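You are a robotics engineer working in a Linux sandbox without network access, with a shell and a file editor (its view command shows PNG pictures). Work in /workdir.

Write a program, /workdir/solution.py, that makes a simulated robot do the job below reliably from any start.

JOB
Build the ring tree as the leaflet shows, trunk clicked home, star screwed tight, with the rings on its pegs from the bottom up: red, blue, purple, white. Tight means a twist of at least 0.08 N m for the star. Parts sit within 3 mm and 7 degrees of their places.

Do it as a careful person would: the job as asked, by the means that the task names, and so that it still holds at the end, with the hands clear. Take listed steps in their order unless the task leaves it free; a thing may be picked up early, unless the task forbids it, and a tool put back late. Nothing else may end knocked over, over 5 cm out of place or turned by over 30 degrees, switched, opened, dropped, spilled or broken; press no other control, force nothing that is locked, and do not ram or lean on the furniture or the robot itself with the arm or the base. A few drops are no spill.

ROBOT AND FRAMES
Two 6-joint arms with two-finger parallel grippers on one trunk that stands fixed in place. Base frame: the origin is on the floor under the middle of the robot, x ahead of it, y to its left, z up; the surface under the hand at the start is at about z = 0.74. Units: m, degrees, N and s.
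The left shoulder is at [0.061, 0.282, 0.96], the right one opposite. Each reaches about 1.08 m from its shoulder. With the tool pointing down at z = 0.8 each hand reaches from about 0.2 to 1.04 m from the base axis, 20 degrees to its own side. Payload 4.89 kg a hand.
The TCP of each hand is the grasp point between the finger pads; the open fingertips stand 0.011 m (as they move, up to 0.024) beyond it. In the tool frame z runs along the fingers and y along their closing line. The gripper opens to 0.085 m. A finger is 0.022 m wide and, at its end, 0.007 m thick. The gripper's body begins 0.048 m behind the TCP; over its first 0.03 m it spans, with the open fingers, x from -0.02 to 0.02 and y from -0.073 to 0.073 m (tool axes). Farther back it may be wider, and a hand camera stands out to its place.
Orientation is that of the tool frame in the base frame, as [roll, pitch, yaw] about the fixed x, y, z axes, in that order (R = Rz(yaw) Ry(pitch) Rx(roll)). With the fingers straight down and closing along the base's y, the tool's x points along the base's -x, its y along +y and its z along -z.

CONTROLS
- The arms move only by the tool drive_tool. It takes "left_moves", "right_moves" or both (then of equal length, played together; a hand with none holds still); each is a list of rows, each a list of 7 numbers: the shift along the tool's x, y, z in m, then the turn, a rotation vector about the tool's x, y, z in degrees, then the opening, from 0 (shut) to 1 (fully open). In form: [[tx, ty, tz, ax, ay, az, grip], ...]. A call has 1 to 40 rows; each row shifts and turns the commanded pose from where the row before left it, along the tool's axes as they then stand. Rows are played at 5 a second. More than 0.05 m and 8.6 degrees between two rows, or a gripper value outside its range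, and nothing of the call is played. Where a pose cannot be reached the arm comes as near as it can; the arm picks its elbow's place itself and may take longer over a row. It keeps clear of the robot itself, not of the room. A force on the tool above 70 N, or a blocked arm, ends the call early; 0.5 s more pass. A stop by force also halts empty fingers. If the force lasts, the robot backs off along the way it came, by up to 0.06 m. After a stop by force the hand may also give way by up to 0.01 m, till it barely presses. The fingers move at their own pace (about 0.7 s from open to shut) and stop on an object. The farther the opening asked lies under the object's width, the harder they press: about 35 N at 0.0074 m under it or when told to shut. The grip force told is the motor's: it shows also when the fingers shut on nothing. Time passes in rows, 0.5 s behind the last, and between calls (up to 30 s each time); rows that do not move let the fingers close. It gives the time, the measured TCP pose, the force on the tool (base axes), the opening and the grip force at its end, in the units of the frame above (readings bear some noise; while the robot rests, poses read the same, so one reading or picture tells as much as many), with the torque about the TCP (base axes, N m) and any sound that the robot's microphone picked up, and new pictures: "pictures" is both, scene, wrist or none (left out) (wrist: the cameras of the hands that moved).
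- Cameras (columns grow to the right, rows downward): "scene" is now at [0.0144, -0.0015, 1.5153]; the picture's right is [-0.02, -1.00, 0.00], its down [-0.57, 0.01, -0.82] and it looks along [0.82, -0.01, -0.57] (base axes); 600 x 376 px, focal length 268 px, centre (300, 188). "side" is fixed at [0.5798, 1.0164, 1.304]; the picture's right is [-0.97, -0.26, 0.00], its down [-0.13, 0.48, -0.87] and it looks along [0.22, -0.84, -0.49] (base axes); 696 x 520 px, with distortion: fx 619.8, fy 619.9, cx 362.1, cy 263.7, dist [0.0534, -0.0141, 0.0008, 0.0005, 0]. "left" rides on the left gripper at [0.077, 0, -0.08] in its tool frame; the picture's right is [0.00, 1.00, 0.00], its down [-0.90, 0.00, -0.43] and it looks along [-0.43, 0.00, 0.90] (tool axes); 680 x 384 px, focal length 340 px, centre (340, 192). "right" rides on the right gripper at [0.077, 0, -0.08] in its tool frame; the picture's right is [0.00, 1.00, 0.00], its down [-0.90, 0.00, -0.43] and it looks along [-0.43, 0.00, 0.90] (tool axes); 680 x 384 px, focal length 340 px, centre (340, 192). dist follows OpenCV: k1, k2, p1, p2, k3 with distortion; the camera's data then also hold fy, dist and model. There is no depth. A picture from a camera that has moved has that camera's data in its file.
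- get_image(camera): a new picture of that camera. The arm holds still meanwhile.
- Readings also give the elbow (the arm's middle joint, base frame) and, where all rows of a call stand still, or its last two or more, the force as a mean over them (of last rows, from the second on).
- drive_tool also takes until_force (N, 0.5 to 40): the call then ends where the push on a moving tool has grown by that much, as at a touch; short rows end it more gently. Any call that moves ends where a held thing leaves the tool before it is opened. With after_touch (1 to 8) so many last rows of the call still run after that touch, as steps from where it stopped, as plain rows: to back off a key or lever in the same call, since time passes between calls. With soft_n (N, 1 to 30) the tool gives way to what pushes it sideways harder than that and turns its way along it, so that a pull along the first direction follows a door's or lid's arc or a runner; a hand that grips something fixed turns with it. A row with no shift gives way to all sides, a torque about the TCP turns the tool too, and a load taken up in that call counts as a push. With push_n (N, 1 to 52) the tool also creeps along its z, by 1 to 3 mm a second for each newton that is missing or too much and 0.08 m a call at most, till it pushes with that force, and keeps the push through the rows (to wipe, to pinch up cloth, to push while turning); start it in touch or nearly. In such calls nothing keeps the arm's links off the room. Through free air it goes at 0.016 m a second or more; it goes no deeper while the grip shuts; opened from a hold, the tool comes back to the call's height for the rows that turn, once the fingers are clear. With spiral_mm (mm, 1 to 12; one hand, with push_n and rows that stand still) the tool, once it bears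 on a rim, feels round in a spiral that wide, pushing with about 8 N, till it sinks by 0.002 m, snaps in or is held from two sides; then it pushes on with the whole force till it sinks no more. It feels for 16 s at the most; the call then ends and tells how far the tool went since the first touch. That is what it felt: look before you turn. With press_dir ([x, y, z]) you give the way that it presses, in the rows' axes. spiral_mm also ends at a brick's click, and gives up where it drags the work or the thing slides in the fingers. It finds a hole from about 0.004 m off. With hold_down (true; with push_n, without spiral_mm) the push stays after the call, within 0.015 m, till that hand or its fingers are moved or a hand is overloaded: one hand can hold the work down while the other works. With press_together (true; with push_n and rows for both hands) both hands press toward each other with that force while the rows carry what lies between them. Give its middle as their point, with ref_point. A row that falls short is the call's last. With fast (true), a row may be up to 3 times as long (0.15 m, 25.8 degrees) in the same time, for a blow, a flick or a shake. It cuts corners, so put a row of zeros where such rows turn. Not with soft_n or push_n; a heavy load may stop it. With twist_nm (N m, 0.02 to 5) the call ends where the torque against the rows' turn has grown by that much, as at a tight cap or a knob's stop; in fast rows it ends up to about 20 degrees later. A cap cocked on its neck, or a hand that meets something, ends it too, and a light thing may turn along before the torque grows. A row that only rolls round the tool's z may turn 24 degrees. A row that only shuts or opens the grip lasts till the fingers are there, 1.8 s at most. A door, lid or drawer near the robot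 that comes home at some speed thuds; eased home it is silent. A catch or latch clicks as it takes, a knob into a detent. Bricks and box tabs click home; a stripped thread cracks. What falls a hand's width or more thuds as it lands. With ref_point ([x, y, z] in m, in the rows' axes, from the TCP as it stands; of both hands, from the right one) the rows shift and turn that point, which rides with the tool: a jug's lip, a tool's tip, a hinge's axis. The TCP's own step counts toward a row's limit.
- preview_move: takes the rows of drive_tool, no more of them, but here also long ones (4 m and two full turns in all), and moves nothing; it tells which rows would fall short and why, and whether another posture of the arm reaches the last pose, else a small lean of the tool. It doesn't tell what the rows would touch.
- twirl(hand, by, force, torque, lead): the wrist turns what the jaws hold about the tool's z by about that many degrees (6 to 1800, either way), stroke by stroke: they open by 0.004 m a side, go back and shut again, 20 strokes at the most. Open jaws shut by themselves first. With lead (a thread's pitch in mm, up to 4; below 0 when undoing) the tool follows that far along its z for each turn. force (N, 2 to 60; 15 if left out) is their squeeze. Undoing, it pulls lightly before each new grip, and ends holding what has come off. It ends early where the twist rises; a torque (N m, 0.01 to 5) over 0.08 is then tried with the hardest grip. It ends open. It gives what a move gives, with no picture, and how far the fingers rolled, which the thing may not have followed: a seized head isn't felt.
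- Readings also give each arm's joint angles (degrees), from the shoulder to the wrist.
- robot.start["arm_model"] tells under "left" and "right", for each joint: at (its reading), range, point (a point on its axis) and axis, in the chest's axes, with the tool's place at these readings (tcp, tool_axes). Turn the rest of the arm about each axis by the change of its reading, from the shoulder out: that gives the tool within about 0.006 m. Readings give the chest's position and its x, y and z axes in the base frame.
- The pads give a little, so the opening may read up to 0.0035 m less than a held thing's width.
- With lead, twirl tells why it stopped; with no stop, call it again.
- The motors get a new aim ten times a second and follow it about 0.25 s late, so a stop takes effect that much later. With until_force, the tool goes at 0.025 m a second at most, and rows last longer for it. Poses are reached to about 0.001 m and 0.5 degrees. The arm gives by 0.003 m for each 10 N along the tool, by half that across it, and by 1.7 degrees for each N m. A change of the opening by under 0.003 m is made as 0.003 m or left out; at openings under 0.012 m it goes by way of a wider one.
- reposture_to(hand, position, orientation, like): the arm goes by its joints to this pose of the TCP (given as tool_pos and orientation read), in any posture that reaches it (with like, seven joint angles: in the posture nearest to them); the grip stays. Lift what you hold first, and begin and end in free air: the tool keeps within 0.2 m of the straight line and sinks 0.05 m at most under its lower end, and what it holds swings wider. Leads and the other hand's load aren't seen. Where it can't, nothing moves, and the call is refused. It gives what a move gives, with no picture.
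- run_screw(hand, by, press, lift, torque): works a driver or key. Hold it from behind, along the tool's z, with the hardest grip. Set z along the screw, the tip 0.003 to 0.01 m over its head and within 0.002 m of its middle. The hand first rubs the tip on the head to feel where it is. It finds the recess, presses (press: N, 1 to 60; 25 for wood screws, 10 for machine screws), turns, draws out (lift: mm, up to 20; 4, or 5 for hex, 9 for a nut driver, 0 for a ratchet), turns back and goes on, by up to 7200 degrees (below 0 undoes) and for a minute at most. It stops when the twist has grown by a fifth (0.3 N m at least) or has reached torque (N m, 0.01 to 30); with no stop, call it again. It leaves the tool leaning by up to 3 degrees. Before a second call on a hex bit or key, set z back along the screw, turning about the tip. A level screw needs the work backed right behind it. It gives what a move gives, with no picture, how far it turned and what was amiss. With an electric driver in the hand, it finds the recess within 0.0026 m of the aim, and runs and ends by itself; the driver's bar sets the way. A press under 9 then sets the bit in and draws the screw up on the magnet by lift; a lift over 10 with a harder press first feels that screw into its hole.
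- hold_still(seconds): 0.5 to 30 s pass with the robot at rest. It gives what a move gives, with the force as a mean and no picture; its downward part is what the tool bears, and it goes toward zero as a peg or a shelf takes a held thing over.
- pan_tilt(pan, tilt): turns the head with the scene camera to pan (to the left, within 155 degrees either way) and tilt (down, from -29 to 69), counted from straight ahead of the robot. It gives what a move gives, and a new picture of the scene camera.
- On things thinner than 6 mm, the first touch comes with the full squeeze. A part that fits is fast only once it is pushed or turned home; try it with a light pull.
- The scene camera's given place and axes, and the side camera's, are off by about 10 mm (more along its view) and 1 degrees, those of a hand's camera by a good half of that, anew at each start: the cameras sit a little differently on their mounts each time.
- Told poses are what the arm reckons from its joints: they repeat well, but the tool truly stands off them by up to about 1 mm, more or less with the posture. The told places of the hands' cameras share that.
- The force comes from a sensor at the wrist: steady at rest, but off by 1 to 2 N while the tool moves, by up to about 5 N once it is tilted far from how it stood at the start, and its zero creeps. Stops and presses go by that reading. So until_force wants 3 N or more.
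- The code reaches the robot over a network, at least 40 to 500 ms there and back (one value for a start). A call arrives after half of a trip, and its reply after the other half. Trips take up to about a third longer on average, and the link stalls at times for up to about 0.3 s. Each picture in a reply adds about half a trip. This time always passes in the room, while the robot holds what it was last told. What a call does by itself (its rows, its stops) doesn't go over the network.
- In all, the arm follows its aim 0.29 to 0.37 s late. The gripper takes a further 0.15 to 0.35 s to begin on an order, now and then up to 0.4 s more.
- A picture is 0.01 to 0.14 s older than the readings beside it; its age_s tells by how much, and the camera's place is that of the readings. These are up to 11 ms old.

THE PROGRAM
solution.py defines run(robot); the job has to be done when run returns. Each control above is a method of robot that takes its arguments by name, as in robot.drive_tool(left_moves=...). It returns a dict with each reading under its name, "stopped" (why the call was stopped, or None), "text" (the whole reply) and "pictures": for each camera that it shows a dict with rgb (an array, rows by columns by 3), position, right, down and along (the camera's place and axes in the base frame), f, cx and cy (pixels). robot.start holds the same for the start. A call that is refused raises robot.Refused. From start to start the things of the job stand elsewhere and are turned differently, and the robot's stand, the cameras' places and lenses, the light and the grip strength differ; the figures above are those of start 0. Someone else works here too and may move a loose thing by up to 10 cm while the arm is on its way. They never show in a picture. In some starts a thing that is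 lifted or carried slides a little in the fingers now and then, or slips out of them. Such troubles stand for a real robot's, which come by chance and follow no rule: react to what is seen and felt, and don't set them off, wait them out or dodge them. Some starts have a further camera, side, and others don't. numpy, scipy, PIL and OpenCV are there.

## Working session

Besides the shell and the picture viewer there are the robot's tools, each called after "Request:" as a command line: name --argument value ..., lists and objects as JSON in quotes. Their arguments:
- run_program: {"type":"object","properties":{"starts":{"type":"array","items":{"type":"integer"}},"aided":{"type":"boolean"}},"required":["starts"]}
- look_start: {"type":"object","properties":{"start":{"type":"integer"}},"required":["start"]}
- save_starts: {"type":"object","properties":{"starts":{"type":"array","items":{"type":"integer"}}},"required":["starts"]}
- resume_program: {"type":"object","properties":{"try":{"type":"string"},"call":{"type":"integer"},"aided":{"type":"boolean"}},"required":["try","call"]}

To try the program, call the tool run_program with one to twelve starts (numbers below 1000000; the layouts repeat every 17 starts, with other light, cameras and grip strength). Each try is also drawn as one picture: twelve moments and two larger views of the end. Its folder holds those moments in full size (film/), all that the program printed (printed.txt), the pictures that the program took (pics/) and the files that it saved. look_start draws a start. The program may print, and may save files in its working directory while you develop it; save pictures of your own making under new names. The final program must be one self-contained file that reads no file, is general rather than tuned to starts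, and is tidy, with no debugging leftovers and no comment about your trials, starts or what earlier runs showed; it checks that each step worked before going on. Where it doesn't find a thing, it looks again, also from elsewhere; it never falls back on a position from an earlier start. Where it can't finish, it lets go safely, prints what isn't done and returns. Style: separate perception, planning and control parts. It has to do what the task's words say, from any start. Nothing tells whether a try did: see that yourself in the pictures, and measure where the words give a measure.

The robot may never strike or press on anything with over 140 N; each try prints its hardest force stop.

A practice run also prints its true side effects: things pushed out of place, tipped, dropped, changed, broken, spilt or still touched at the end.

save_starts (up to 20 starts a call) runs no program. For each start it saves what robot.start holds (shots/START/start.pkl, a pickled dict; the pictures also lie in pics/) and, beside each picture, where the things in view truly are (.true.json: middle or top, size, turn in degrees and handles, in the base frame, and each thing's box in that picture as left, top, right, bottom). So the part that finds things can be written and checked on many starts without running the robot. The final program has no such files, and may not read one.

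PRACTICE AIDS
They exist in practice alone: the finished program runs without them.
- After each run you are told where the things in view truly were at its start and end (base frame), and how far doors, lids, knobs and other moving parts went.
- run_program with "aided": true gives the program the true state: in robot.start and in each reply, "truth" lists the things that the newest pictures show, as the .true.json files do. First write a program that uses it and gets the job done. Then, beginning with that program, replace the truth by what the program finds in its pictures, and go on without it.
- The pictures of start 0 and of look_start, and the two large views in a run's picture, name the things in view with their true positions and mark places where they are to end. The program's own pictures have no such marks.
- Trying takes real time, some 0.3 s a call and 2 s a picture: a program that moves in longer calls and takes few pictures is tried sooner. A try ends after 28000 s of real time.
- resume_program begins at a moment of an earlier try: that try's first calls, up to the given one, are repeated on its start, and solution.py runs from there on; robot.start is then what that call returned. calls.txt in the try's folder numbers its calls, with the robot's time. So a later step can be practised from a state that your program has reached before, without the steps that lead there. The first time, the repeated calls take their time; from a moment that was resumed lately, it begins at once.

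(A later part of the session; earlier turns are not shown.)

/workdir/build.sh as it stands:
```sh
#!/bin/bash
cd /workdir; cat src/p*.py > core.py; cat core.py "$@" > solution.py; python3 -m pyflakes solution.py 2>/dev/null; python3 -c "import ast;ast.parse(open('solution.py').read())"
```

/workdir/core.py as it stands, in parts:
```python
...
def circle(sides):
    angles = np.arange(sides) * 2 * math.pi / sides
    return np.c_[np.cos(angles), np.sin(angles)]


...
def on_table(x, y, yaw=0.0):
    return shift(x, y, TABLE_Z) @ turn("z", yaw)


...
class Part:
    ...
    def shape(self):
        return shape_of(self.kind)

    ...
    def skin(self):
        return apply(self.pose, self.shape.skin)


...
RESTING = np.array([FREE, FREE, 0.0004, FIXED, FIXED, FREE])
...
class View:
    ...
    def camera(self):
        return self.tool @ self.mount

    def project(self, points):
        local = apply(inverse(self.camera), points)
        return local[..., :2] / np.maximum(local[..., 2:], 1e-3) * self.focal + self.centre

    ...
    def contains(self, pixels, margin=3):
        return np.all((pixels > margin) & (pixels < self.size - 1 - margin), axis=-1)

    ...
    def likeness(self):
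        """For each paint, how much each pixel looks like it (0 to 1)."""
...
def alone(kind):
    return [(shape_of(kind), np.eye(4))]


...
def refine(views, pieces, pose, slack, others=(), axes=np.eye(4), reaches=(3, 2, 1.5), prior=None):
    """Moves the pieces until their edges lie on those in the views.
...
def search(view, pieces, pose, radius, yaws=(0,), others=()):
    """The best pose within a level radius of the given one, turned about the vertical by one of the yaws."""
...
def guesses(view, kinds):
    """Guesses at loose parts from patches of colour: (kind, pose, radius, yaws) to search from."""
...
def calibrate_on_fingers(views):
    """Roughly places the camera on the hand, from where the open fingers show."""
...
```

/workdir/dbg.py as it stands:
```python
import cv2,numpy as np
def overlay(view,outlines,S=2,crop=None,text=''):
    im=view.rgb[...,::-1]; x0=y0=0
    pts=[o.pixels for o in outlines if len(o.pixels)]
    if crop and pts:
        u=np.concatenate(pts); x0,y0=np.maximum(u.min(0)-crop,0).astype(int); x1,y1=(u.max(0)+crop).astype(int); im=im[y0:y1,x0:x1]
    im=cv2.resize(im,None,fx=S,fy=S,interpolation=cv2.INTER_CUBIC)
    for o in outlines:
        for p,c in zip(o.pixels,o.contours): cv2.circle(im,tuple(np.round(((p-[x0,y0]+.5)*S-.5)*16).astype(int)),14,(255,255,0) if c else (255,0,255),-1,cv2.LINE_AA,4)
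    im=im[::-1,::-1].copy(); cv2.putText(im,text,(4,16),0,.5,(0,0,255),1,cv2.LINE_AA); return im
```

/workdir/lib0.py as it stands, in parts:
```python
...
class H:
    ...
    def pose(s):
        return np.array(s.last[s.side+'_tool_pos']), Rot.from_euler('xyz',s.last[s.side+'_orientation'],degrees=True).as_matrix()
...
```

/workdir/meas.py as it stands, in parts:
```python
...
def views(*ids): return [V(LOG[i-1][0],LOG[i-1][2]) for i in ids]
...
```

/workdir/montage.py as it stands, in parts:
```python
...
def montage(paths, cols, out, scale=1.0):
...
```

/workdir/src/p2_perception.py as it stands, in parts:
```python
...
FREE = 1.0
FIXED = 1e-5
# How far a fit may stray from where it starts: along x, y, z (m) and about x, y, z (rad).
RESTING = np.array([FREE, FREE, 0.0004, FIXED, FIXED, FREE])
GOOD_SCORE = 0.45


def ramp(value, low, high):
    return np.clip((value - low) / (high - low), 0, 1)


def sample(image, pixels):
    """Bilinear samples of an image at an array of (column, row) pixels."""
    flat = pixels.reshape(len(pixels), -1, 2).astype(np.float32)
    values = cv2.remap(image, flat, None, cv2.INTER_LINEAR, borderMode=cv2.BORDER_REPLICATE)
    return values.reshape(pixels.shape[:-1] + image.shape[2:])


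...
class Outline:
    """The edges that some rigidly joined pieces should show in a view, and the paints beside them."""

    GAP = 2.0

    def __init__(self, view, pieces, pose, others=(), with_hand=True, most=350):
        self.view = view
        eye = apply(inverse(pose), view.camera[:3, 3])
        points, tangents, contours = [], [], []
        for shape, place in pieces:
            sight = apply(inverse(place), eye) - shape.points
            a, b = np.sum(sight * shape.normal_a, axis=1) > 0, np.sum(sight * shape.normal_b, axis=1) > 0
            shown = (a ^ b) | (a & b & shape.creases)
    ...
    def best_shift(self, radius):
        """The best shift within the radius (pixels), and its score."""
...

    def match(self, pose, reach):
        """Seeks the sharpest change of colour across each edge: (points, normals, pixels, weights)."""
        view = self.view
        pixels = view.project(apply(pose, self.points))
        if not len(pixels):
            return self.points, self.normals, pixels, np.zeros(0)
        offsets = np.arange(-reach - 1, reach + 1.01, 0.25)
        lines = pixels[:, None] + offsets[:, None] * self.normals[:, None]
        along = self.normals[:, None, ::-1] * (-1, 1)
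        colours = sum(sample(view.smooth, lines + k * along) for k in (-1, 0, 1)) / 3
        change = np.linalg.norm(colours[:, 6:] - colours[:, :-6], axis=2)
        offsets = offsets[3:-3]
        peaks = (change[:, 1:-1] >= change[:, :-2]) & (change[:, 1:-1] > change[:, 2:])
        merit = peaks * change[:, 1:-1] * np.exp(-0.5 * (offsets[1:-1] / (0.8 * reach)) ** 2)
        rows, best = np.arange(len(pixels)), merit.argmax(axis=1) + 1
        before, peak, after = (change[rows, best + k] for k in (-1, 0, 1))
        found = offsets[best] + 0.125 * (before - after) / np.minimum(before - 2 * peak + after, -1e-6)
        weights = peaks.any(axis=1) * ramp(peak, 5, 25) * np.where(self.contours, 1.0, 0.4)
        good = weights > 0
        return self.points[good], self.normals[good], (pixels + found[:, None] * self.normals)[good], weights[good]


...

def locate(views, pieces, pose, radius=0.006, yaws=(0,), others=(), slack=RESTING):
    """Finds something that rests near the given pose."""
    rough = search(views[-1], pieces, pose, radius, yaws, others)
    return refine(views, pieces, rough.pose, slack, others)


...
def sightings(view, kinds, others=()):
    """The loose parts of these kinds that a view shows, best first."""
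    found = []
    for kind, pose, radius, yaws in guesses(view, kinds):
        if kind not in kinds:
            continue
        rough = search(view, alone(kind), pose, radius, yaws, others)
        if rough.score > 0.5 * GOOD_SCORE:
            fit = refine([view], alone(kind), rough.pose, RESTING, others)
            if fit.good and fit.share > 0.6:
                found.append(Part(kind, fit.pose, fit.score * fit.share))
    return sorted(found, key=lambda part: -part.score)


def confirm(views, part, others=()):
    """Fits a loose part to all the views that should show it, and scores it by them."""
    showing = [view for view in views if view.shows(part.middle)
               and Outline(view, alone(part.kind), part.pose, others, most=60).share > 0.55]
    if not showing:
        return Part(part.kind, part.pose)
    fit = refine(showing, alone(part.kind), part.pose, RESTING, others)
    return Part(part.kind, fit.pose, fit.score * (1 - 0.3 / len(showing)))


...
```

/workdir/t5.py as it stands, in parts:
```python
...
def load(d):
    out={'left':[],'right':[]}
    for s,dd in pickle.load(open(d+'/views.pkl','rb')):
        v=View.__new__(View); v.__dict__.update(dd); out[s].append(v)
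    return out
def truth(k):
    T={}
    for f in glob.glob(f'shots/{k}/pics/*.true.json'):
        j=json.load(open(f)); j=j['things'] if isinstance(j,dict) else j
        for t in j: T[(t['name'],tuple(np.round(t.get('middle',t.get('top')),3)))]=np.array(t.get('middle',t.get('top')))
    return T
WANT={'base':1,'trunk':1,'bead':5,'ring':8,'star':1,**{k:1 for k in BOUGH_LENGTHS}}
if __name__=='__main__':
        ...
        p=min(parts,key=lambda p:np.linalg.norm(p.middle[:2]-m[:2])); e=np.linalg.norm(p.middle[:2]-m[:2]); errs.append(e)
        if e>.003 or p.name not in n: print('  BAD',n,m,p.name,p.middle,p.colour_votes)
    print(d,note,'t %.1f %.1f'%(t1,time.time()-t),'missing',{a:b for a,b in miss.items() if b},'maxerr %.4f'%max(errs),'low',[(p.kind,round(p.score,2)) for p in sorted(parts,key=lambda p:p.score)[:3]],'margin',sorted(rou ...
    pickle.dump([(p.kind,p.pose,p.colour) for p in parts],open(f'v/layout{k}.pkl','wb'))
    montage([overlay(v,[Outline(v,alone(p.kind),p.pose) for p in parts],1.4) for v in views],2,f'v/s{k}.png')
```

```bash
cd /workdir; head -c 500 shots/0/pics/*scene*.true.json; echo; python3 - <<'E'
s=open('t5.py').read()
s=s.replace("for t in j: T[(t['name'],tuple(np.round(t.get('middle',t.get('top')),3)))]=np.array(t.get('middle',t.get('top')))","for t in j:\n            c=[v for kk,v in t.items() if kk.startswith('middle') or kk in ('position','pos','centre','center')]\n            if c: T[(t['name'],tuple(np.round(c[0],3)))]=np.array(c[0])")
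open('t5.py','w').write(s)
E
python3 t5.py runs/005_start* runs/006_start*
```

```text
{"time_s": 0.0, "things": [{"name": "tree base", "centre": [0.78, 0.178, 0.765], "size": [0.14, 0.14, 0.05], "yaw": -85.0, "tilt": 0, "foot_top_z": [0.74, 0.79], "box": [236, 226, 272, 255]}, {"name": "wooden bead", "centre": [0.911, 0.078, 0.753], "size": [0.03, 0.03, 0.026], "yaw": -81.0, "tilt": 0, "foot_top_z": [0.74, 0.766], "box": [277, 212, 285, 221]}, {"name": "longest bough", "centre": [0.747, 0.473, 0.757], "size": [0.24, 0.03, 0.034], "yaw": 63.0, "tilt": 0, "foot_top_z": [0.74, 0.774
  BAD purple ring [0.593 0.113 0.745] bead [0.6568 0.1469 0.7525] [0. 0. 0. 0.]
  BAD purple ring [ 0.701 -0.312  0.745] purple ring [ 0.704  -0.3115  0.7449] [0.0001 0.     5.4007 2.1471]
runs/005_start0  left:3 right:1 t 1.7 6.2 missing {'ring': 1} maxerr 0.0722 low [('ring', 0.42), ('ring', 0.48), ('ring', 0.5)] margin [0.63, 0.67, 0.67]
runs/005_start1  left:2 right:1 t 2.1 8.7 missing {} maxerr 0.0020 low [('ring', 0.44), ('ring', 0.55), ('medium bough', 0.57)] margin [0.59, 0.78, 0.86]
  BAD purple ring [ 0.635 -0.126  0.745] trunk [ 0.5697 -0.094   0.7472] [0. 0. 0. 0.]
  BAD purple ring [ 0.535 -0.196  0.745] trunk [ 0.5697 -0.094   0.7472] [0. 0. 0. 0.]
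runs/005_start2  left:3 right:1 t 3.1 7.3 missing {'ring': 2} maxerr 0.1078 low [('ring', 0.38), ('ring', 0.51), ('top bough', 0.59)] margin [0.52, 0.81, 0.87]
runs/005_start3  left:3 right:1 t 2.9 6.8 missing {'ring': 1} maxerr 0.0022 low [('ring', 0.47), ('bead', 0.47), ('longest bough', 0.57)] margin [0.88, 0.91, 0.91]
runs/005_start4  left:3 right:2 t 2.9 7.6 missing {} maxerr 0.0014 low [('ring', 0.5), ('ring', 0.5), ('bead', 0.62)] margin [0.73, 0.75, 0.89]
  BAD blue ring [ 0.626 -0.234  0.745] trunk [ 0.5587 -0.1208  0.7471] [0. 0. 0. 0.]
  BAD purple ring [0.617 0.035 0.745] bead [ 0.6143 -0.013   0.7534] [0. 0. 0. 0.]
runs/005_start5  left:4 right:1 t 2.8 7.8 missing {'ring': 3} maxerr 0.1317 low [('ring', 0.44), ('ring', 0.48), ('ring', 0.52)] margin [0.64, 0.72, 0.8]
  BAD wooden bead [0.685 0.188 0.753] bead [0.6815 0.1882 0.7527] [0. 0. 0. 0.]
  BAD white ring [ 0.955 -0.101  0.745] white ring [ 0.9516 -0.0994  0.7448] [ 0.      0.      0.     15.8196]
runs/006_start12  left:2 right:2 t 3.2 8.8 missing {} maxerr 0.0038 low [('ring', 0.44), ('ring', 0.58), ('ring', 0.61)] margin [0.63, 0.75, 0.8]
runs/006_start14  left:2 right:3 t 3.1 7.5 missing {} maxerr 0.0021 low [('ring', 0.43), ('ring', 0.49), ('ring', 0.56)] margin [0.75, 0.83, 0.83]
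runs/006_start15  left:3 right:1 t 2.3 5.9 missing {} maxerr 0.0014 low [('ring', 0.47), ('ring', 0.49), ('ring', 0.54)] margin [0.8, 0.8, 0.87]
  BAD tree base [ 0.943 -0.006  0.765] base [ 0.9488 -0.0064  0.7664] [0. 0. 0. 0.]
  BAD wooden bead [0.591 0.385 0.753] bead [0.5951 0.3843 0.7528] [0. 0. 0. 0.]
  BAD longest bough [0.741 0.532 0.757] longest bough [0.7448 0.5324 0.758 ] [0. 0. 0. 0.]
  BAD red ring [0.773 0.202 0.745] bead [0.7068 0.197  0.7524] [0. 0. 0. 0.]
  BAD red ring [0.814 0.151 0.745] red ring [0.8206 0.1524 0.7459] [12.3765  0.      0.      3.1882]
  BAD wooden bead [0.785 0.05  0.753] bead [0.7895 0.0496 0.7527] [0. 0. 0. 0.]
  BAD long bough [0.902 0.535 0.757] long bough [0.9127 0.536  0.757 ] [0. 0. 0. 0.]
  BAD blue ring [ 0.832 -0.143  0.745] blue ring [ 0.8384 -0.1439  0.7453] [0.0484 7.3351 0.1058 6.1339]
  BAD blue ring [0.915 0.308 0.745] blue ring [0.9207 0.3094 0.7456] [ 0.     11.0237  0.0128  3.7531]
  BAD wooden bead [0.644 0.191 0.753] bead [0.6483 0.1905 0.7532] [0. 0. 0. 0.]
  BAD medium bough [0.784 0.326 0.757] medium bough [0.7881 0.3266 0.7571] [0. 0. 0. 0.]
  BAD purple ring [0.655 0.354 0.745] purple ring [0.6588 0.3541 0.7452] [0.003  0.     6.9369 0.9488]
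  BAD purple ring [ 0.619 -0.182  0.745] trunk [ 0.7107 -0.0437  0.7466] [0. 0. 0. 0.]
  BAD wooden bead [0.703 0.198 0.753] bead [0.7068 0.197  0.7524] [0. 0. 0. 0.]
  BAD short bough [0.82  0.584 0.757] short bough [0.8269 0.5851 0.7574] [0. 0. 0. 0.]
  BAD white ring [0.971 0.378 0.745] white ring [0.9758 0.3789 0.746 ] [ 0.      0.      0.     15.7764]
runs/006_start7  left:1 right:2 t 2.1 6.8 missing {'ring': 2} maxerr 0.1659 low [('long bough', 0.36), ('ring', 0.38), ('ring', 0.43)] margin [0.5, 0.7, 0.75]
  BAD blue ring [0.833 0.198 0.745] purple ring [0.819  0.1304 0.7458] [ 0.0627  0.     16.2318  1.0045]
runs/006_start9  left:2 right:1 t 2.1 6.6 missing {} maxerr 0.0690 low [('ring', 0.41), ('short bough', 0.64), ('ring', 0.66)] margin [0.0, 0.87, 0.89]
```

View /workdir/v/s5.png

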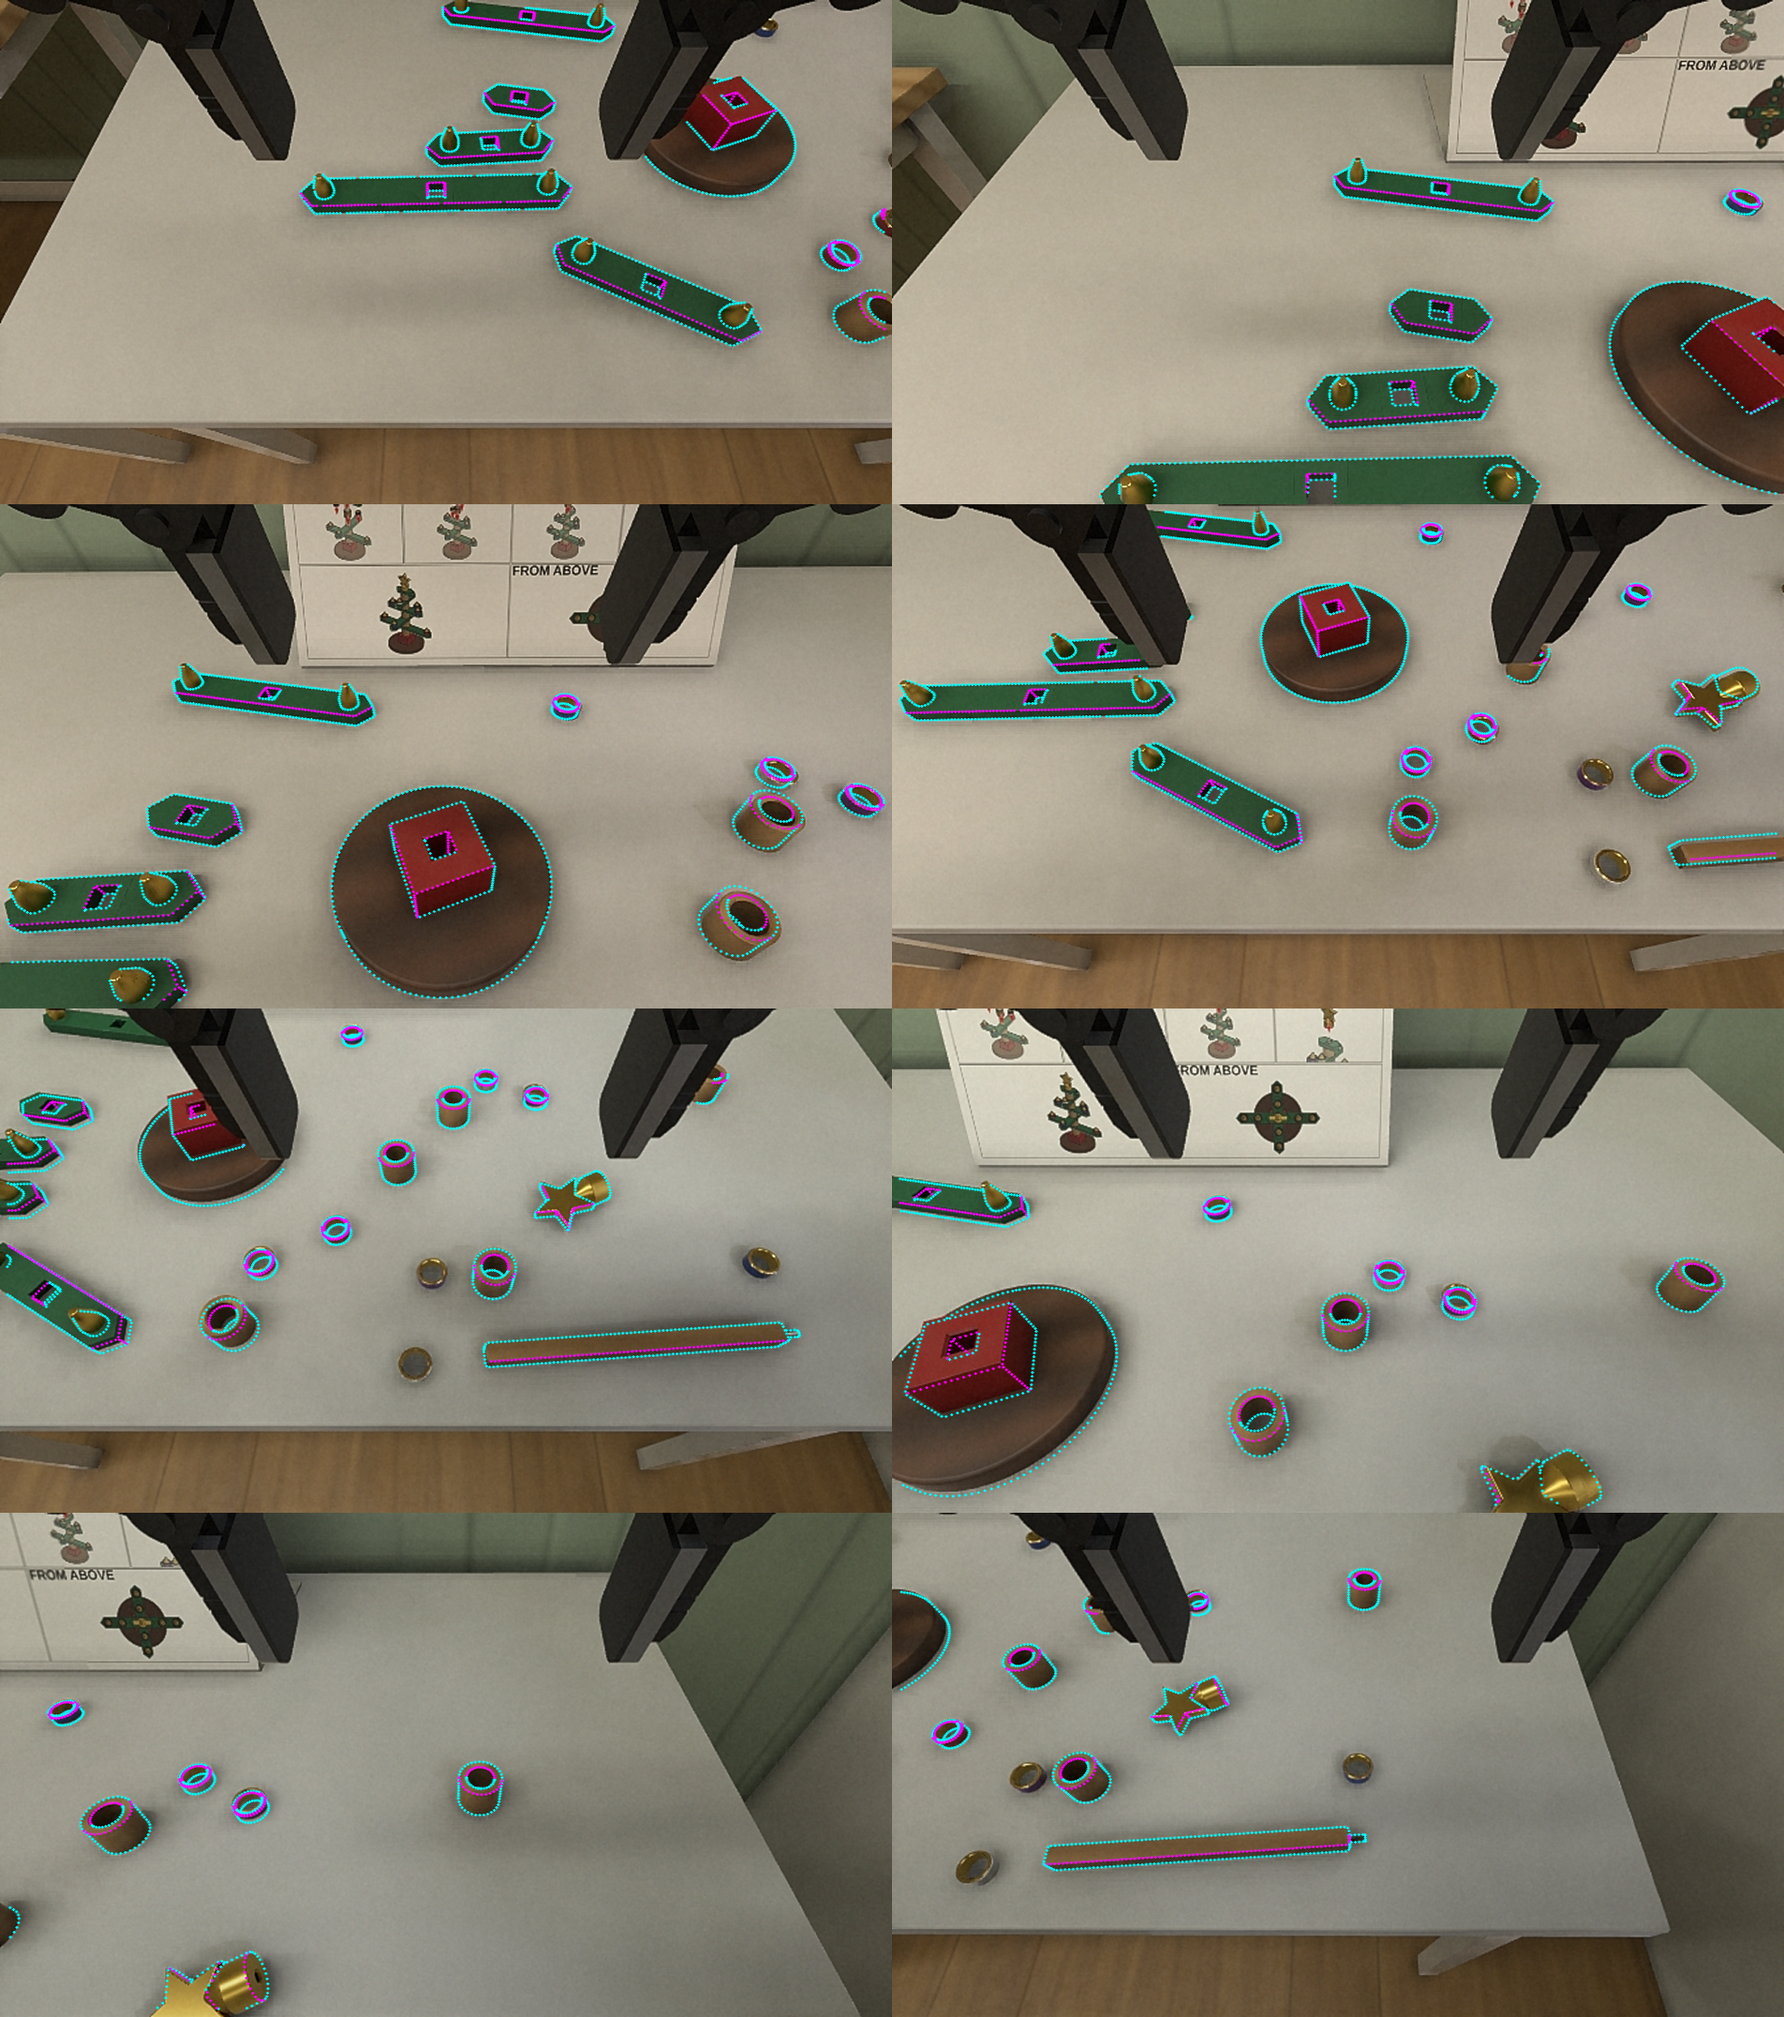

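```bash
cd /workdir; cat > t6.py <<'E'
from t5 import *
out=[]
for d,xy in (('runs/005_start5',(.617,.035)),('runs/005_start5',(.626,-.234)),('runs/005_start2',(.535,-.196)),('runs/005_start0',(.593,.113)),('runs/006_start9',(.833,.198)),('runs/006_start7',(.773,.202))):
    V=load(d); n=0
    for s,vs in V.items():
        calibrate_on_fingers(vs)
        for v in vs:
            p=np.array([*xy,.745]); u=v.project(p)
            if not v.contains(u,22) or n>=2: continue
            n+=1
            x,y=u.astype(int); c=lambda a:cv2.resize(a[y-22:y+22,x-22:x+22][::-1,::-1],None,fx=5,fy=5,interpolation=cv2.INTER_NEAREST)
            r=search(v,alone('ring'),on_table(*xy),.008); f=refine([v],alone('ring'),r.pose,RESTING)
            g=[k for k,P,_,_ in guesses(v,['ring']) if np.linalg.norm(P[:2,3]-xy)<.02]
            print(d,xy,round(r.score,2),round(f.score,2),round(f.share,2),g)
            out+=[c(v.rgb[...,::-1]),c(cv2.cvtColor((v.likeness['gold']*255).astype(np.uint8),cv2.COLOR_GRAY2BGR))]
montage(out,8,'v/a.png')
E
python3 t6.py
```

```text
runs/005_start5 (0.617, 0.035) 0.66 0.36 1.0 ['ring']
runs/005_start5 (0.617, 0.035) 0.59 0.21 1.0 ['ring']
runs/005_start5 (0.626, -0.234) 0.76 0.69 1.0 ['ring']
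runs/005_start5 (0.626, -0.234) 0.51 0.38 1.0 ['ring']
runs/005_start2 (0.535, -0.196) 0.8 0.72 1.0 ['ring']
runs/005_start2 (0.535, -0.196) 0.54 0.54 1.0 ['ring']
runs/005_start0 (0.593, 0.113) 0.59 0.45 1.0 ['ring']
runs/005_start0 (0.593, 0.113) 0.36 0.35 1.0 ['ring']
runs/006_start9 (0.833, 0.198) 0.89 0.8 0.84 ['ring']
runs/006_start9 (0.833, 0.198) 0.75 0.76 1.0 ['ring']
runs/006_start7 (0.773, 0.202) 0.7 0.66 1.0 ['ring']
runs/006_start7 (0.773, 0.202) 0.56 0.53 1.0 ['ring', 'ring']
```

View /workdir/v/a.png

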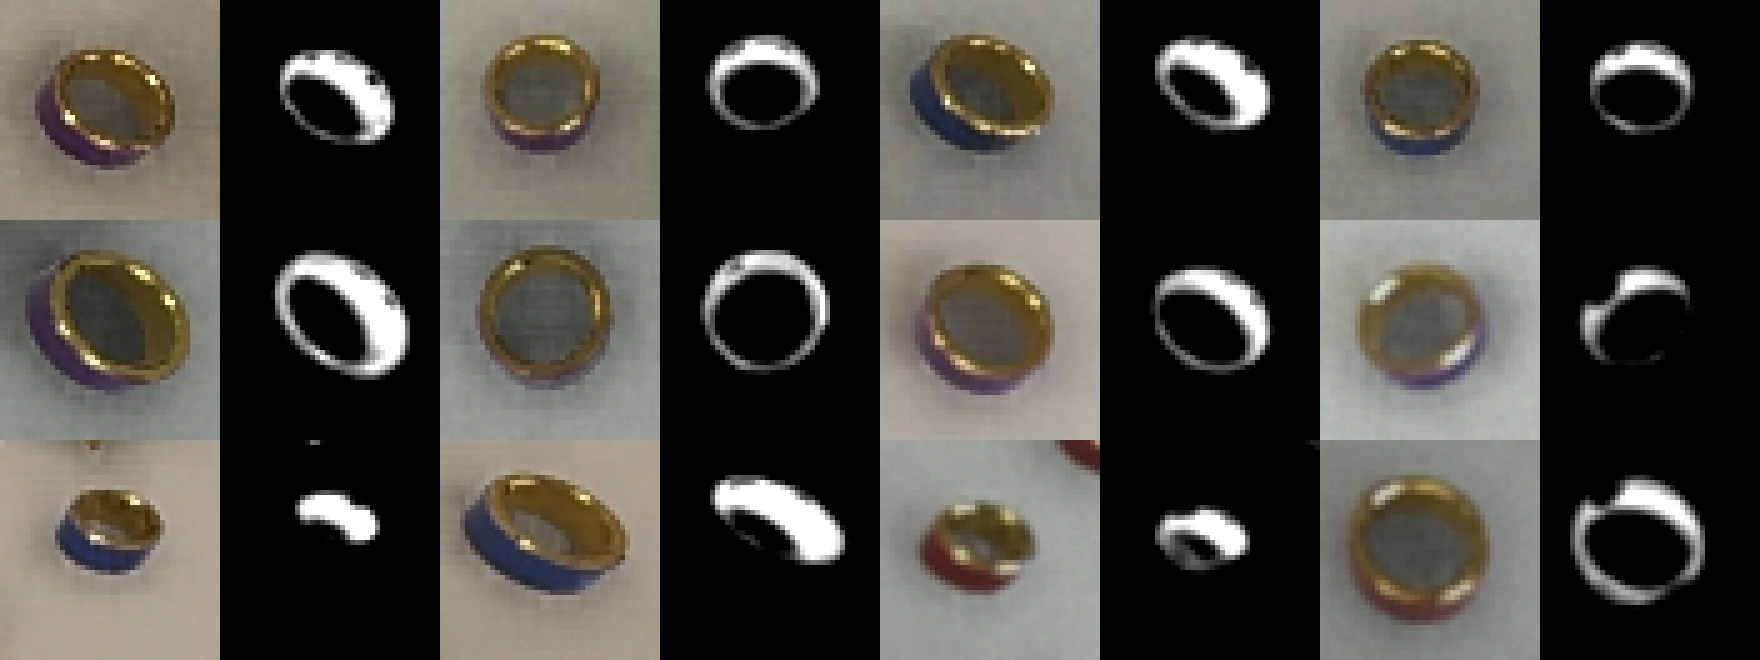

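```bash
cd /workdir; python3 - <<'E'
s=open('src/p2_perception.py').read()
s=s.replace('''        merit = peaks * change[:, 1:-1] * np.exp(-0.5 * (offsets[1:-1] / (0.8 * reach)) ** 2)
''','''        nearness = np.exp(-0.5 * (offsets[1:-1] / (0.8 * reach)) ** 2)
        agreement = self._agreement(lines[:, 4:-4])
        merit = peaks * change[:, 1:-1] * nearness * agreement
''')
s=s.replace('''        weights = peaks.any(axis=1) * ramp(peak, 5, 25) * np.where(self.contours, 1.0, 0.4)
''','''        weights = peaks.any(axis=1) * ramp(peak, 5, 25) * agreement[rows, best - 1] * np.where(self.contours, 1, 0.3)
''')
s=s.replace('''    def match(self, pose, reach):''','''    def _agreement(self, lines):
        """For places along each edge's normal, whether the paints change there the way they should."""
        agreement = np.where(self.paints[0] == self.paints[1], 0.5, 1.0)[:, None] * np.ones(lines.shape[1])
        for name, likeness in self.view.likeness.items():
            sides = (self.paints[0] == name).astype(int) - (self.paints[1] == name)
            if sides.any():
                at, gap = lines[sides != 0], (1.2 * sides[:, None] * self.normals)[sides != 0][:, None]
                agreement[sides != 0] *= 0.05 + ramp(sample(likeness, at + gap) - sample(likeness, at - gap), -0.1, 0.3)
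        return agreement

    def match(self, pose, reach):''')
s=s.replace("    GAP = 2.0\n","    GAP = 1.5\n")
s=s.replace('''    fit = refine(showing, alone(part.kind), part.pose, RESTING, others)
    return Part(part.kind, fit.pose, fit.score * (1 - 0.3 / len(showing)))''','''    pose = refine(showing, alone(part.kind), part.pose, RESTING, others).pose
    scores = [Outline(view, alone(part.kind), pose, others, most=160).best_shift(4)[1] for view in showing]
    return Part(part.kind, pose, np.mean(scores) * (1 - 0.3 / len(showing)))''')
open('src/p2_perception.py','w').write(s)
E
./build.sh; python3 t6.py; python3 t1.py | head -12;  python3 t5.py runs/005_start* runs/006_start* | awk '/BAD/{n++; if(n<4)print; next}{n=0;print}'
```

```text
runs/005_start5 (0.617, 0.035) 0.65 0.63 1.0 ['ring']
runs/005_start5 (0.617, 0.035) 0.6 0.58 1.0 ['ring']
runs/005_start5 (0.626, -0.234) 0.67 0.62 1.0 ['ring']
runs/005_start5 (0.626, -0.234) 0.5 0.22 1.0 ['ring']
runs/005_start2 (0.535, -0.196) 0.71 0.48 1.0 ['ring']
runs/005_start2 (0.535, -0.196) 0.54 0.54 1.0 ['ring']
runs/005_start0 (0.593, 0.113) 0.57 -0.04 1.0 ['ring']
runs/005_start0 (0.593, 0.113) 0.33 0.33 1.0 ['ring']
runs/006_start9 (0.833, 0.198) 0.7 0.65 0.86 ['ring']
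runs/006_start9 (0.833, 0.198) 0.58 0.63 1.0 ['ring']
runs/006_start7 (0.773, 0.202) 0.51 0.47 1.0 ['ring']
runs/006_start7 (0.773, 0.202) 0.5 0.48 1.0 ['ring', 'ring']
fingers [ 1.87  1.97 11.15 -0.34 -0.79  0.27] 0.09747529029846191
[[np.float64(0.81)]] 0.24947524070739746
[ 1.78  1.99 11.15 -0.32 -0.75  0.26] [0.7806 0.1783 0.7396] 0.8115624272546103 0.30238795280456543
fingers [ 1.9   2.05 11.12 -0.29 -0.81  0.27] 0.2654290199279785
[[np.float64(0.81)], [np.float64(0.79)], [np.float64(0.8)], [np.float64(0.65)], [np.float64(0.77)]] 1.1002373695373535
[ 1.96  2.   11.1  -0.32 -0.84  0.26] [0.7804 0.1783 0.7398] 0.7626499280369031 1.4446346759796143
fingers [ 1.99  2.17 11.12 -0.23 -0.85  0.28] 0.22987151145935059
[[np.float64(0.81)], [np.float64(0.56)], [np.float64(0.74)], [np.float64(0.82)]] 0.7166712284088135
[ 1.81  1.95 11.15 -0.34 -0.78  0.22] [0.7805 0.1785 0.7399] 0.7378759706896665 1.1750471591949463
fingers [ 1.93  2.15 11.1  -0.24 -0.82  0.28] 0.4966251850128174
[[np.float64(0.81)], [np.float64(0.79)], [np.float64(0.56)], [np.float64(0.8)], [np.float64(0.56)], [np.float64(0.65)], [np.float64(0.74)], [np.float64(0.77)], [np.float64(0.82)]] 1.5855214595794678
[ 1.87  1.98 11.11 -0.32 -0.81  0.23] [0.7804 0.1784 0.7399] 0.72349730959478 2.2622714042663574
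  BAD blue ring [ 0.923 -0.11   0.745] blue ring [ 0.9257 -0.1077  0.7457] [ 0.     13.1731  0.      1.4598]
  BAD purple ring [0.593 0.113 0.745] bead [0.6567 0.1469 0.7527] [0. 0. 0. 0.]
  BAD purple ring [ 0.701 -0.312  0.745] purple ring [ 0.7048 -0.3115  0.7447] [0.0095 0.     5.1107 2.3387]
runs/005_start0  left:3 right:1 t 1.6 5.7 missing {} maxerr 0.0722 low [('ring', np.float64(0.32)), ('ring', np.float64(0.42)), ('ring', np.float64(0.47))] margin [0.0, 0.6, 0.63]
runs/005_start1  left:2 right:1 t 2.1 6.0 missing {} maxerr 0.0022 low [('medium bough', np.float64(0.43)), ('long bough', np.float64(0.48)), ('ring', np.float64(0.49))] margin [0.54, 0.79, 0.86]
  BAD short bough [0.797 0.399 0.757] short bough [0.7986 0.4027 0.7568] [0. 0. 0. 0.]
runs/005_start2  left:3 right:1 t 2.6 6.4 missing {} maxerr 0.0040 low [('ring', np.float64(0.53)), ('ring', np.float64(0.54)), ('medium bough', np.float64(0.56))] margin [0.73, 0.75, 0.77]
runs/005_start3  left:3 right:1 t 2.7 6.3 missing {'top bough': 1} maxerr 0.0026 low [('longest bough', np.float64(0.44)), ('bead', np.float64(0.46)), ('long bough', np.float64(0.46))] margin [0.86, 0.87, 0.9]
runs/005_start4  left:3 right:2 t 2.8 7.2 missing {} maxerr 0.0013 low [('ring', np.float64(0.43)), ('ring', np.float64(0.46)), ('bead', np.float64(0.51))] margin [0.73, 0.74, 0.87]
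  BAD blue ring [ 0.626 -0.234  0.745] blue ring [ 0.6311 -0.2332  0.7451] [0.0013 1.7899 0.     1.9814]
  BAD wooden bead [0.729 0.068 0.753] bead [0.7311 0.0704 0.7535] [0. 0. 0. 0.]
  BAD white ring [ 0.851 -0.019  0.745] white ring [ 0.8537 -0.0169  0.7456] [ 0.      0.      0.     12.9388]
runs/005_start5  left:4 right:1 t 2.8 6.5 missing {} maxerr 0.0052 low [('ring', np.float64(0.49)), ('short bough', np.float64(0.54)), ('ring', np.float64(0.58))] margin [0.38, 0.56, 0.77]
  BAD white ring [ 0.955 -0.101  0.745] white ring [ 0.9517 -0.0995  0.7448] [ 0.      0.      0.     15.8192]
runs/006_start12  left:2 right:2 t 2.3 6.5 missing {} maxerr 0.0036 low [('ring', np.float64(0.41)), ('ring', np.float64(0.48)), ('ring', np.float64(0.49))] margin [0.62, 0.74, 0.8]
runs/006_start14  left:2 right:3 t 2.6 7.3 missing {'ring': 1} maxerr 0.0024 low [('ring', np.float64(0.43)), ('ring', np.float64(0.45)), ('ring', np.float64(0.46))] margin [0.8, 0.84, 0.84]
  BAD wooden bead [0.818 0.358 0.753] bead [0.8198 0.3618 0.753 ] [0. 0. 0. 0.]
runs/006_start15  left:3 right:1 t 2.3 6.2 missing {} maxerr 0.0042 low [('ring', np.float64(0.44)), ('long bough', np.float64(0.51)), ('ring', np.float64(0.52))] margin [0.73, 0.77, 0.83]
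  BAD tree base [ 0.943 -0.006  0.765] base [ 0.9487 -0.0069  0.7665] [0. 0. 0. 0.]
  BAD wooden bead [0.591 0.385 0.753] bead [0.5954 0.3843 0.7529] [0. 0. 0. 0.]
  BAD longest bough [0.741 0.532 0.757] longest bough [0.7454 0.5315 0.7578] [0. 0. 0. 0.]
runs/006_start7  left:1 right:2 t 2.0 7.2 missing {} maxerr 0.0133 low [('ring', np.float64(0.34)), ('ring', np.float64(0.4)), ('ring', np.float64(0.46))] margin [0.4, 0.56, 0.66]
runs/006_start9  left:2 right:1 t 2.2 6.6 missing {} maxerr 0.0029 low [('short bough', np.float64(0.53)), ('ring', np.float64(0.59)), ('ring', np.float64(0.62))] margin [0.79, 0.83, 0.83]
```

```bash
cd /workdir; python3 - <<'E'
s=open('src/p2_perception.py').read()
s=s.replace("    GAP = 1.5\n","    GAP = 2.0\n")
s=s.replace('''# How far a fit may stray from where it starts: along x, y, z (m) and about x, y, z (rad).
RESTING = np.array([FREE, FREE, 0.0004, FIXED, FIXED, FREE])
GOOD_SCORE = 0.45
''','''GOOD_SCORE = 0.42


def resting(kind):
    """How far the fit of a part on the table may stray: along x, y, z (m) and about x, y, z (rad)."""
    return np.array([FREE, FREE, 0.0004, FIXED, FIXED, FIXED if kind in ("bead", "ring") else FREE])
''')
s=s.replace('''def locate(views, pieces, pose, radius=0.006, yaws=(0,), others=(), slack=RESTING):
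    """Finds something that rests near the given pose."""
    rough = search(views[-1], pieces, pose, radius, yaws, others)
    return refine(views, pieces, rough.pose, slack, others)
''','''def locate(view, kind, pose, radius, yaws=(0,), others=()):
    """Finds a part that rests on the table near the given pose."""
    rough = search(view, alone(kind), pose, radius, yaws, others)
    if rough.score < 0.5 * GOOD_SCORE:
        return rough
    return refine([view], alone(kind), rough.pose, resting(kind), others)
''')
s=s.replace('''        if kind not in kinds:
            continue
        rough = search(view, alone(kind), pose, radius, yaws, others)
        if rough.score > 0.5 * GOOD_SCORE:
            fit = refine([view], alone(kind), rough.pose, RESTING, others)
            if fit.good and fit.share > 0.6:
''','''        if kind in kinds:
            fit = locate(view, kind, pose, radius, yaws, others)
            if fit.good and fit.share > 0.6:
''')
s=s.replace("part.pose, RESTING, others).pose","part.pose, resting(part.kind), others).pose")
open('src/p2_perception.py','w').write(s)
E
sed -i "s/RESTING/resting('ring')/" t6.py; sed -i "s/round(p.score,2)) for p in sorted/round(float(p.score),2)) for p in sorted/; s/if e>.003 or/if e>.006 or/" t5.py
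./build.sh; python3 t6.py | cut -c1-60;  python3 t5.py runs/005_start* runs/006_start* | awk '/BAD/{n++; if(n<3)print; next}{n=0;print}'
```

```text
runs/005_start5 (0.617, 0.035) 0.66 0.65 1.0 ['ring']
runs/005_start5 (0.617, 0.035) 0.59 0.57 1.0 ['ring']
runs/005_start5 (0.626, -0.234) 0.75 0.75 1.0 ['ring']
runs/005_start5 (0.626, -0.234) 0.51 0.51 1.0 ['ring']
runs/005_start2 (0.535, -0.196) 0.8 0.75 1.0 ['ring']
runs/005_start2 (0.535, -0.196) 0.54 0.54 1.0 ['ring']
runs/005_start0 (0.593, 0.113) 0.59 0.58 1.0 ['ring']
runs/005_start0 (0.593, 0.113) 0.36 0.36 1.0 ['ring']
runs/006_start9 (0.833, 0.198) 0.89 0.84 0.84 ['ring']
runs/006_start9 (0.833, 0.198) 0.75 0.76 1.0 ['ring']
runs/006_start7 (0.773, 0.202) 0.69 0.67 1.0 ['ring']
runs/006_start7 (0.773, 0.202) 0.57 0.56 1.0 ['ring', 'ring'
runs/005_start0  left:3 right:1 t 2.0 7.1 missing {} maxerr 0.0036 low [('ring', 0.41), ('ring', 0.5), ('ring', 0.56)] margin [0.52, 0.63, 0.63]
runs/005_start1  left:2 right:1 t 2.2 7.0 missing {} maxerr 0.0017 low [('ring', 0.55), ('medium bough', 0.58), ('top bough', 0.6)] margin [0.54, 0.78, 0.86]
runs/005_start2  left:3 right:1 t 3.2 7.7 missing {} maxerr 0.0019 low [('ring', 0.54), ('ring', 0.57), ('ring', 0.65)] margin [0.73, 0.78, 0.8]
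runs/005_start3  left:3 right:1 t 3.3 8.8 missing {} maxerr 0.0025 low [('ring', 0.51), ('bead', 0.54), ('longest bough', 0.59)] margin [0.87, 0.89, 0.9]
runs/005_start4  left:3 right:2 t 2.8 7.8 missing {} maxerr 0.0014 low [('ring', 0.51), ('ring', 0.53), ('bead', 0.64)] margin [0.74, 0.74, 0.88]
runs/005_start5  left:4 right:1 t 2.8 7.1 missing {} maxerr 0.0033 low [('ring', 0.54), ('ring', 0.6), ('ring', 0.61)] margin [0.55, 0.61, 0.67]
runs/006_start12  left:2 right:2 t 3.0 7.7 missing {} maxerr 0.0038 low [('ring', 0.47), ('ring', 0.64), ('ring', 0.64)] margin [0.6, 0.75, 0.8]
runs/006_start14  left:2 right:3 t 2.8 7.8 missing {} maxerr 0.0023 low [('ring', 0.49), ('ring', 0.54), ('bead', 0.59)] margin [0.8, 0.83, 0.84]
runs/006_start15  left:3 right:1 t 2.5 6.8 missing {} maxerr 0.0014 low [('ring', 0.52), ('ring', 0.57), ('ring', 0.58)] margin [0.77, 0.79, 0.83]
  BAD red ring [0.814 0.151 0.745] red ring [0.8212 0.1525 0.7458] [11.6829  0.      0.      3.6298]
  BAD long bough [0.902 0.535 0.757] long bough [0.9117 0.5354 0.7573] [0. 0. 0. 0.]
runs/006_start7  left:1 right:2 t 2.1 7.4 missing {} maxerr 0.0098 low [('ring', 0.4), ('ring', 0.49), ('ring', 0.58)] margin [0.49, 0.66, 0.7]
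runs/006_start9  left:2 right:1 t 2.1 9.2 missing {} maxerr 0.0030 low [('short bough', 0.68), ('ring', 0.73), ('bead', 0.74)] margin [0.72, 0.81, 0.83]
```

```bash
cd /workdir; cat > t7.py <<'E'
from t5 import *
out=[]
for d in sorted(glob.glob('runs/00[56]_start*'),key=lambda d:int(d.split('start')[1])):
    k=int(d.split('start')[1]); V=load(d)
    for vs in V.values(): calibrate_on_fingers(vs)
    X,Y=np.meshgrid(np.arange(1.2,.42,-.002),np.arange(.85,-.5,-.002),indexing='ij'); P=np.dstack([X,Y,X*0+.74])
    acc=np.zeros(X.shape+(3,)); w=np.zeros(X.shape)+1e-9
    for v in V['left']+V['right']:
        u=v.project(P); ok=v.contains(u)&~((u[...,1]>250)&(np.abs(np.abs(u[...,0]-340)-200)<85))
        ww=ok/np.linalg.norm(P-v.camera[:3,3],axis=2)**12; acc+=sample(v.smooth,u)*ww[...,None]; w+=ww
    im=(acc/w[...,None]).astype(np.uint8)[...,::-1].copy()
    px=lambda x,y:(int((.85-y)/.002),int((1.2-x)/.002))
    parts=[Part(a,b) for a,b,c in pickle.load(open(f'v/layout{k}.pkl','rb'))]
    back=max(p.skin[:,0].max() for p in parts); cv2.line(im,px(back,.85),px(back,-.5),(0,0,255),1)
    for s in (1,-1): cv2.circle(im,px(.06,.42*s),int(.85/.002),(255,0,0),1)
    cv2.putText(im,str(k),(10,30),0,1,(0,255,255),2); out.append(im)
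montage(out,3,'v/a.png')
E
python3 t7.py
```

```text
(no output)
```

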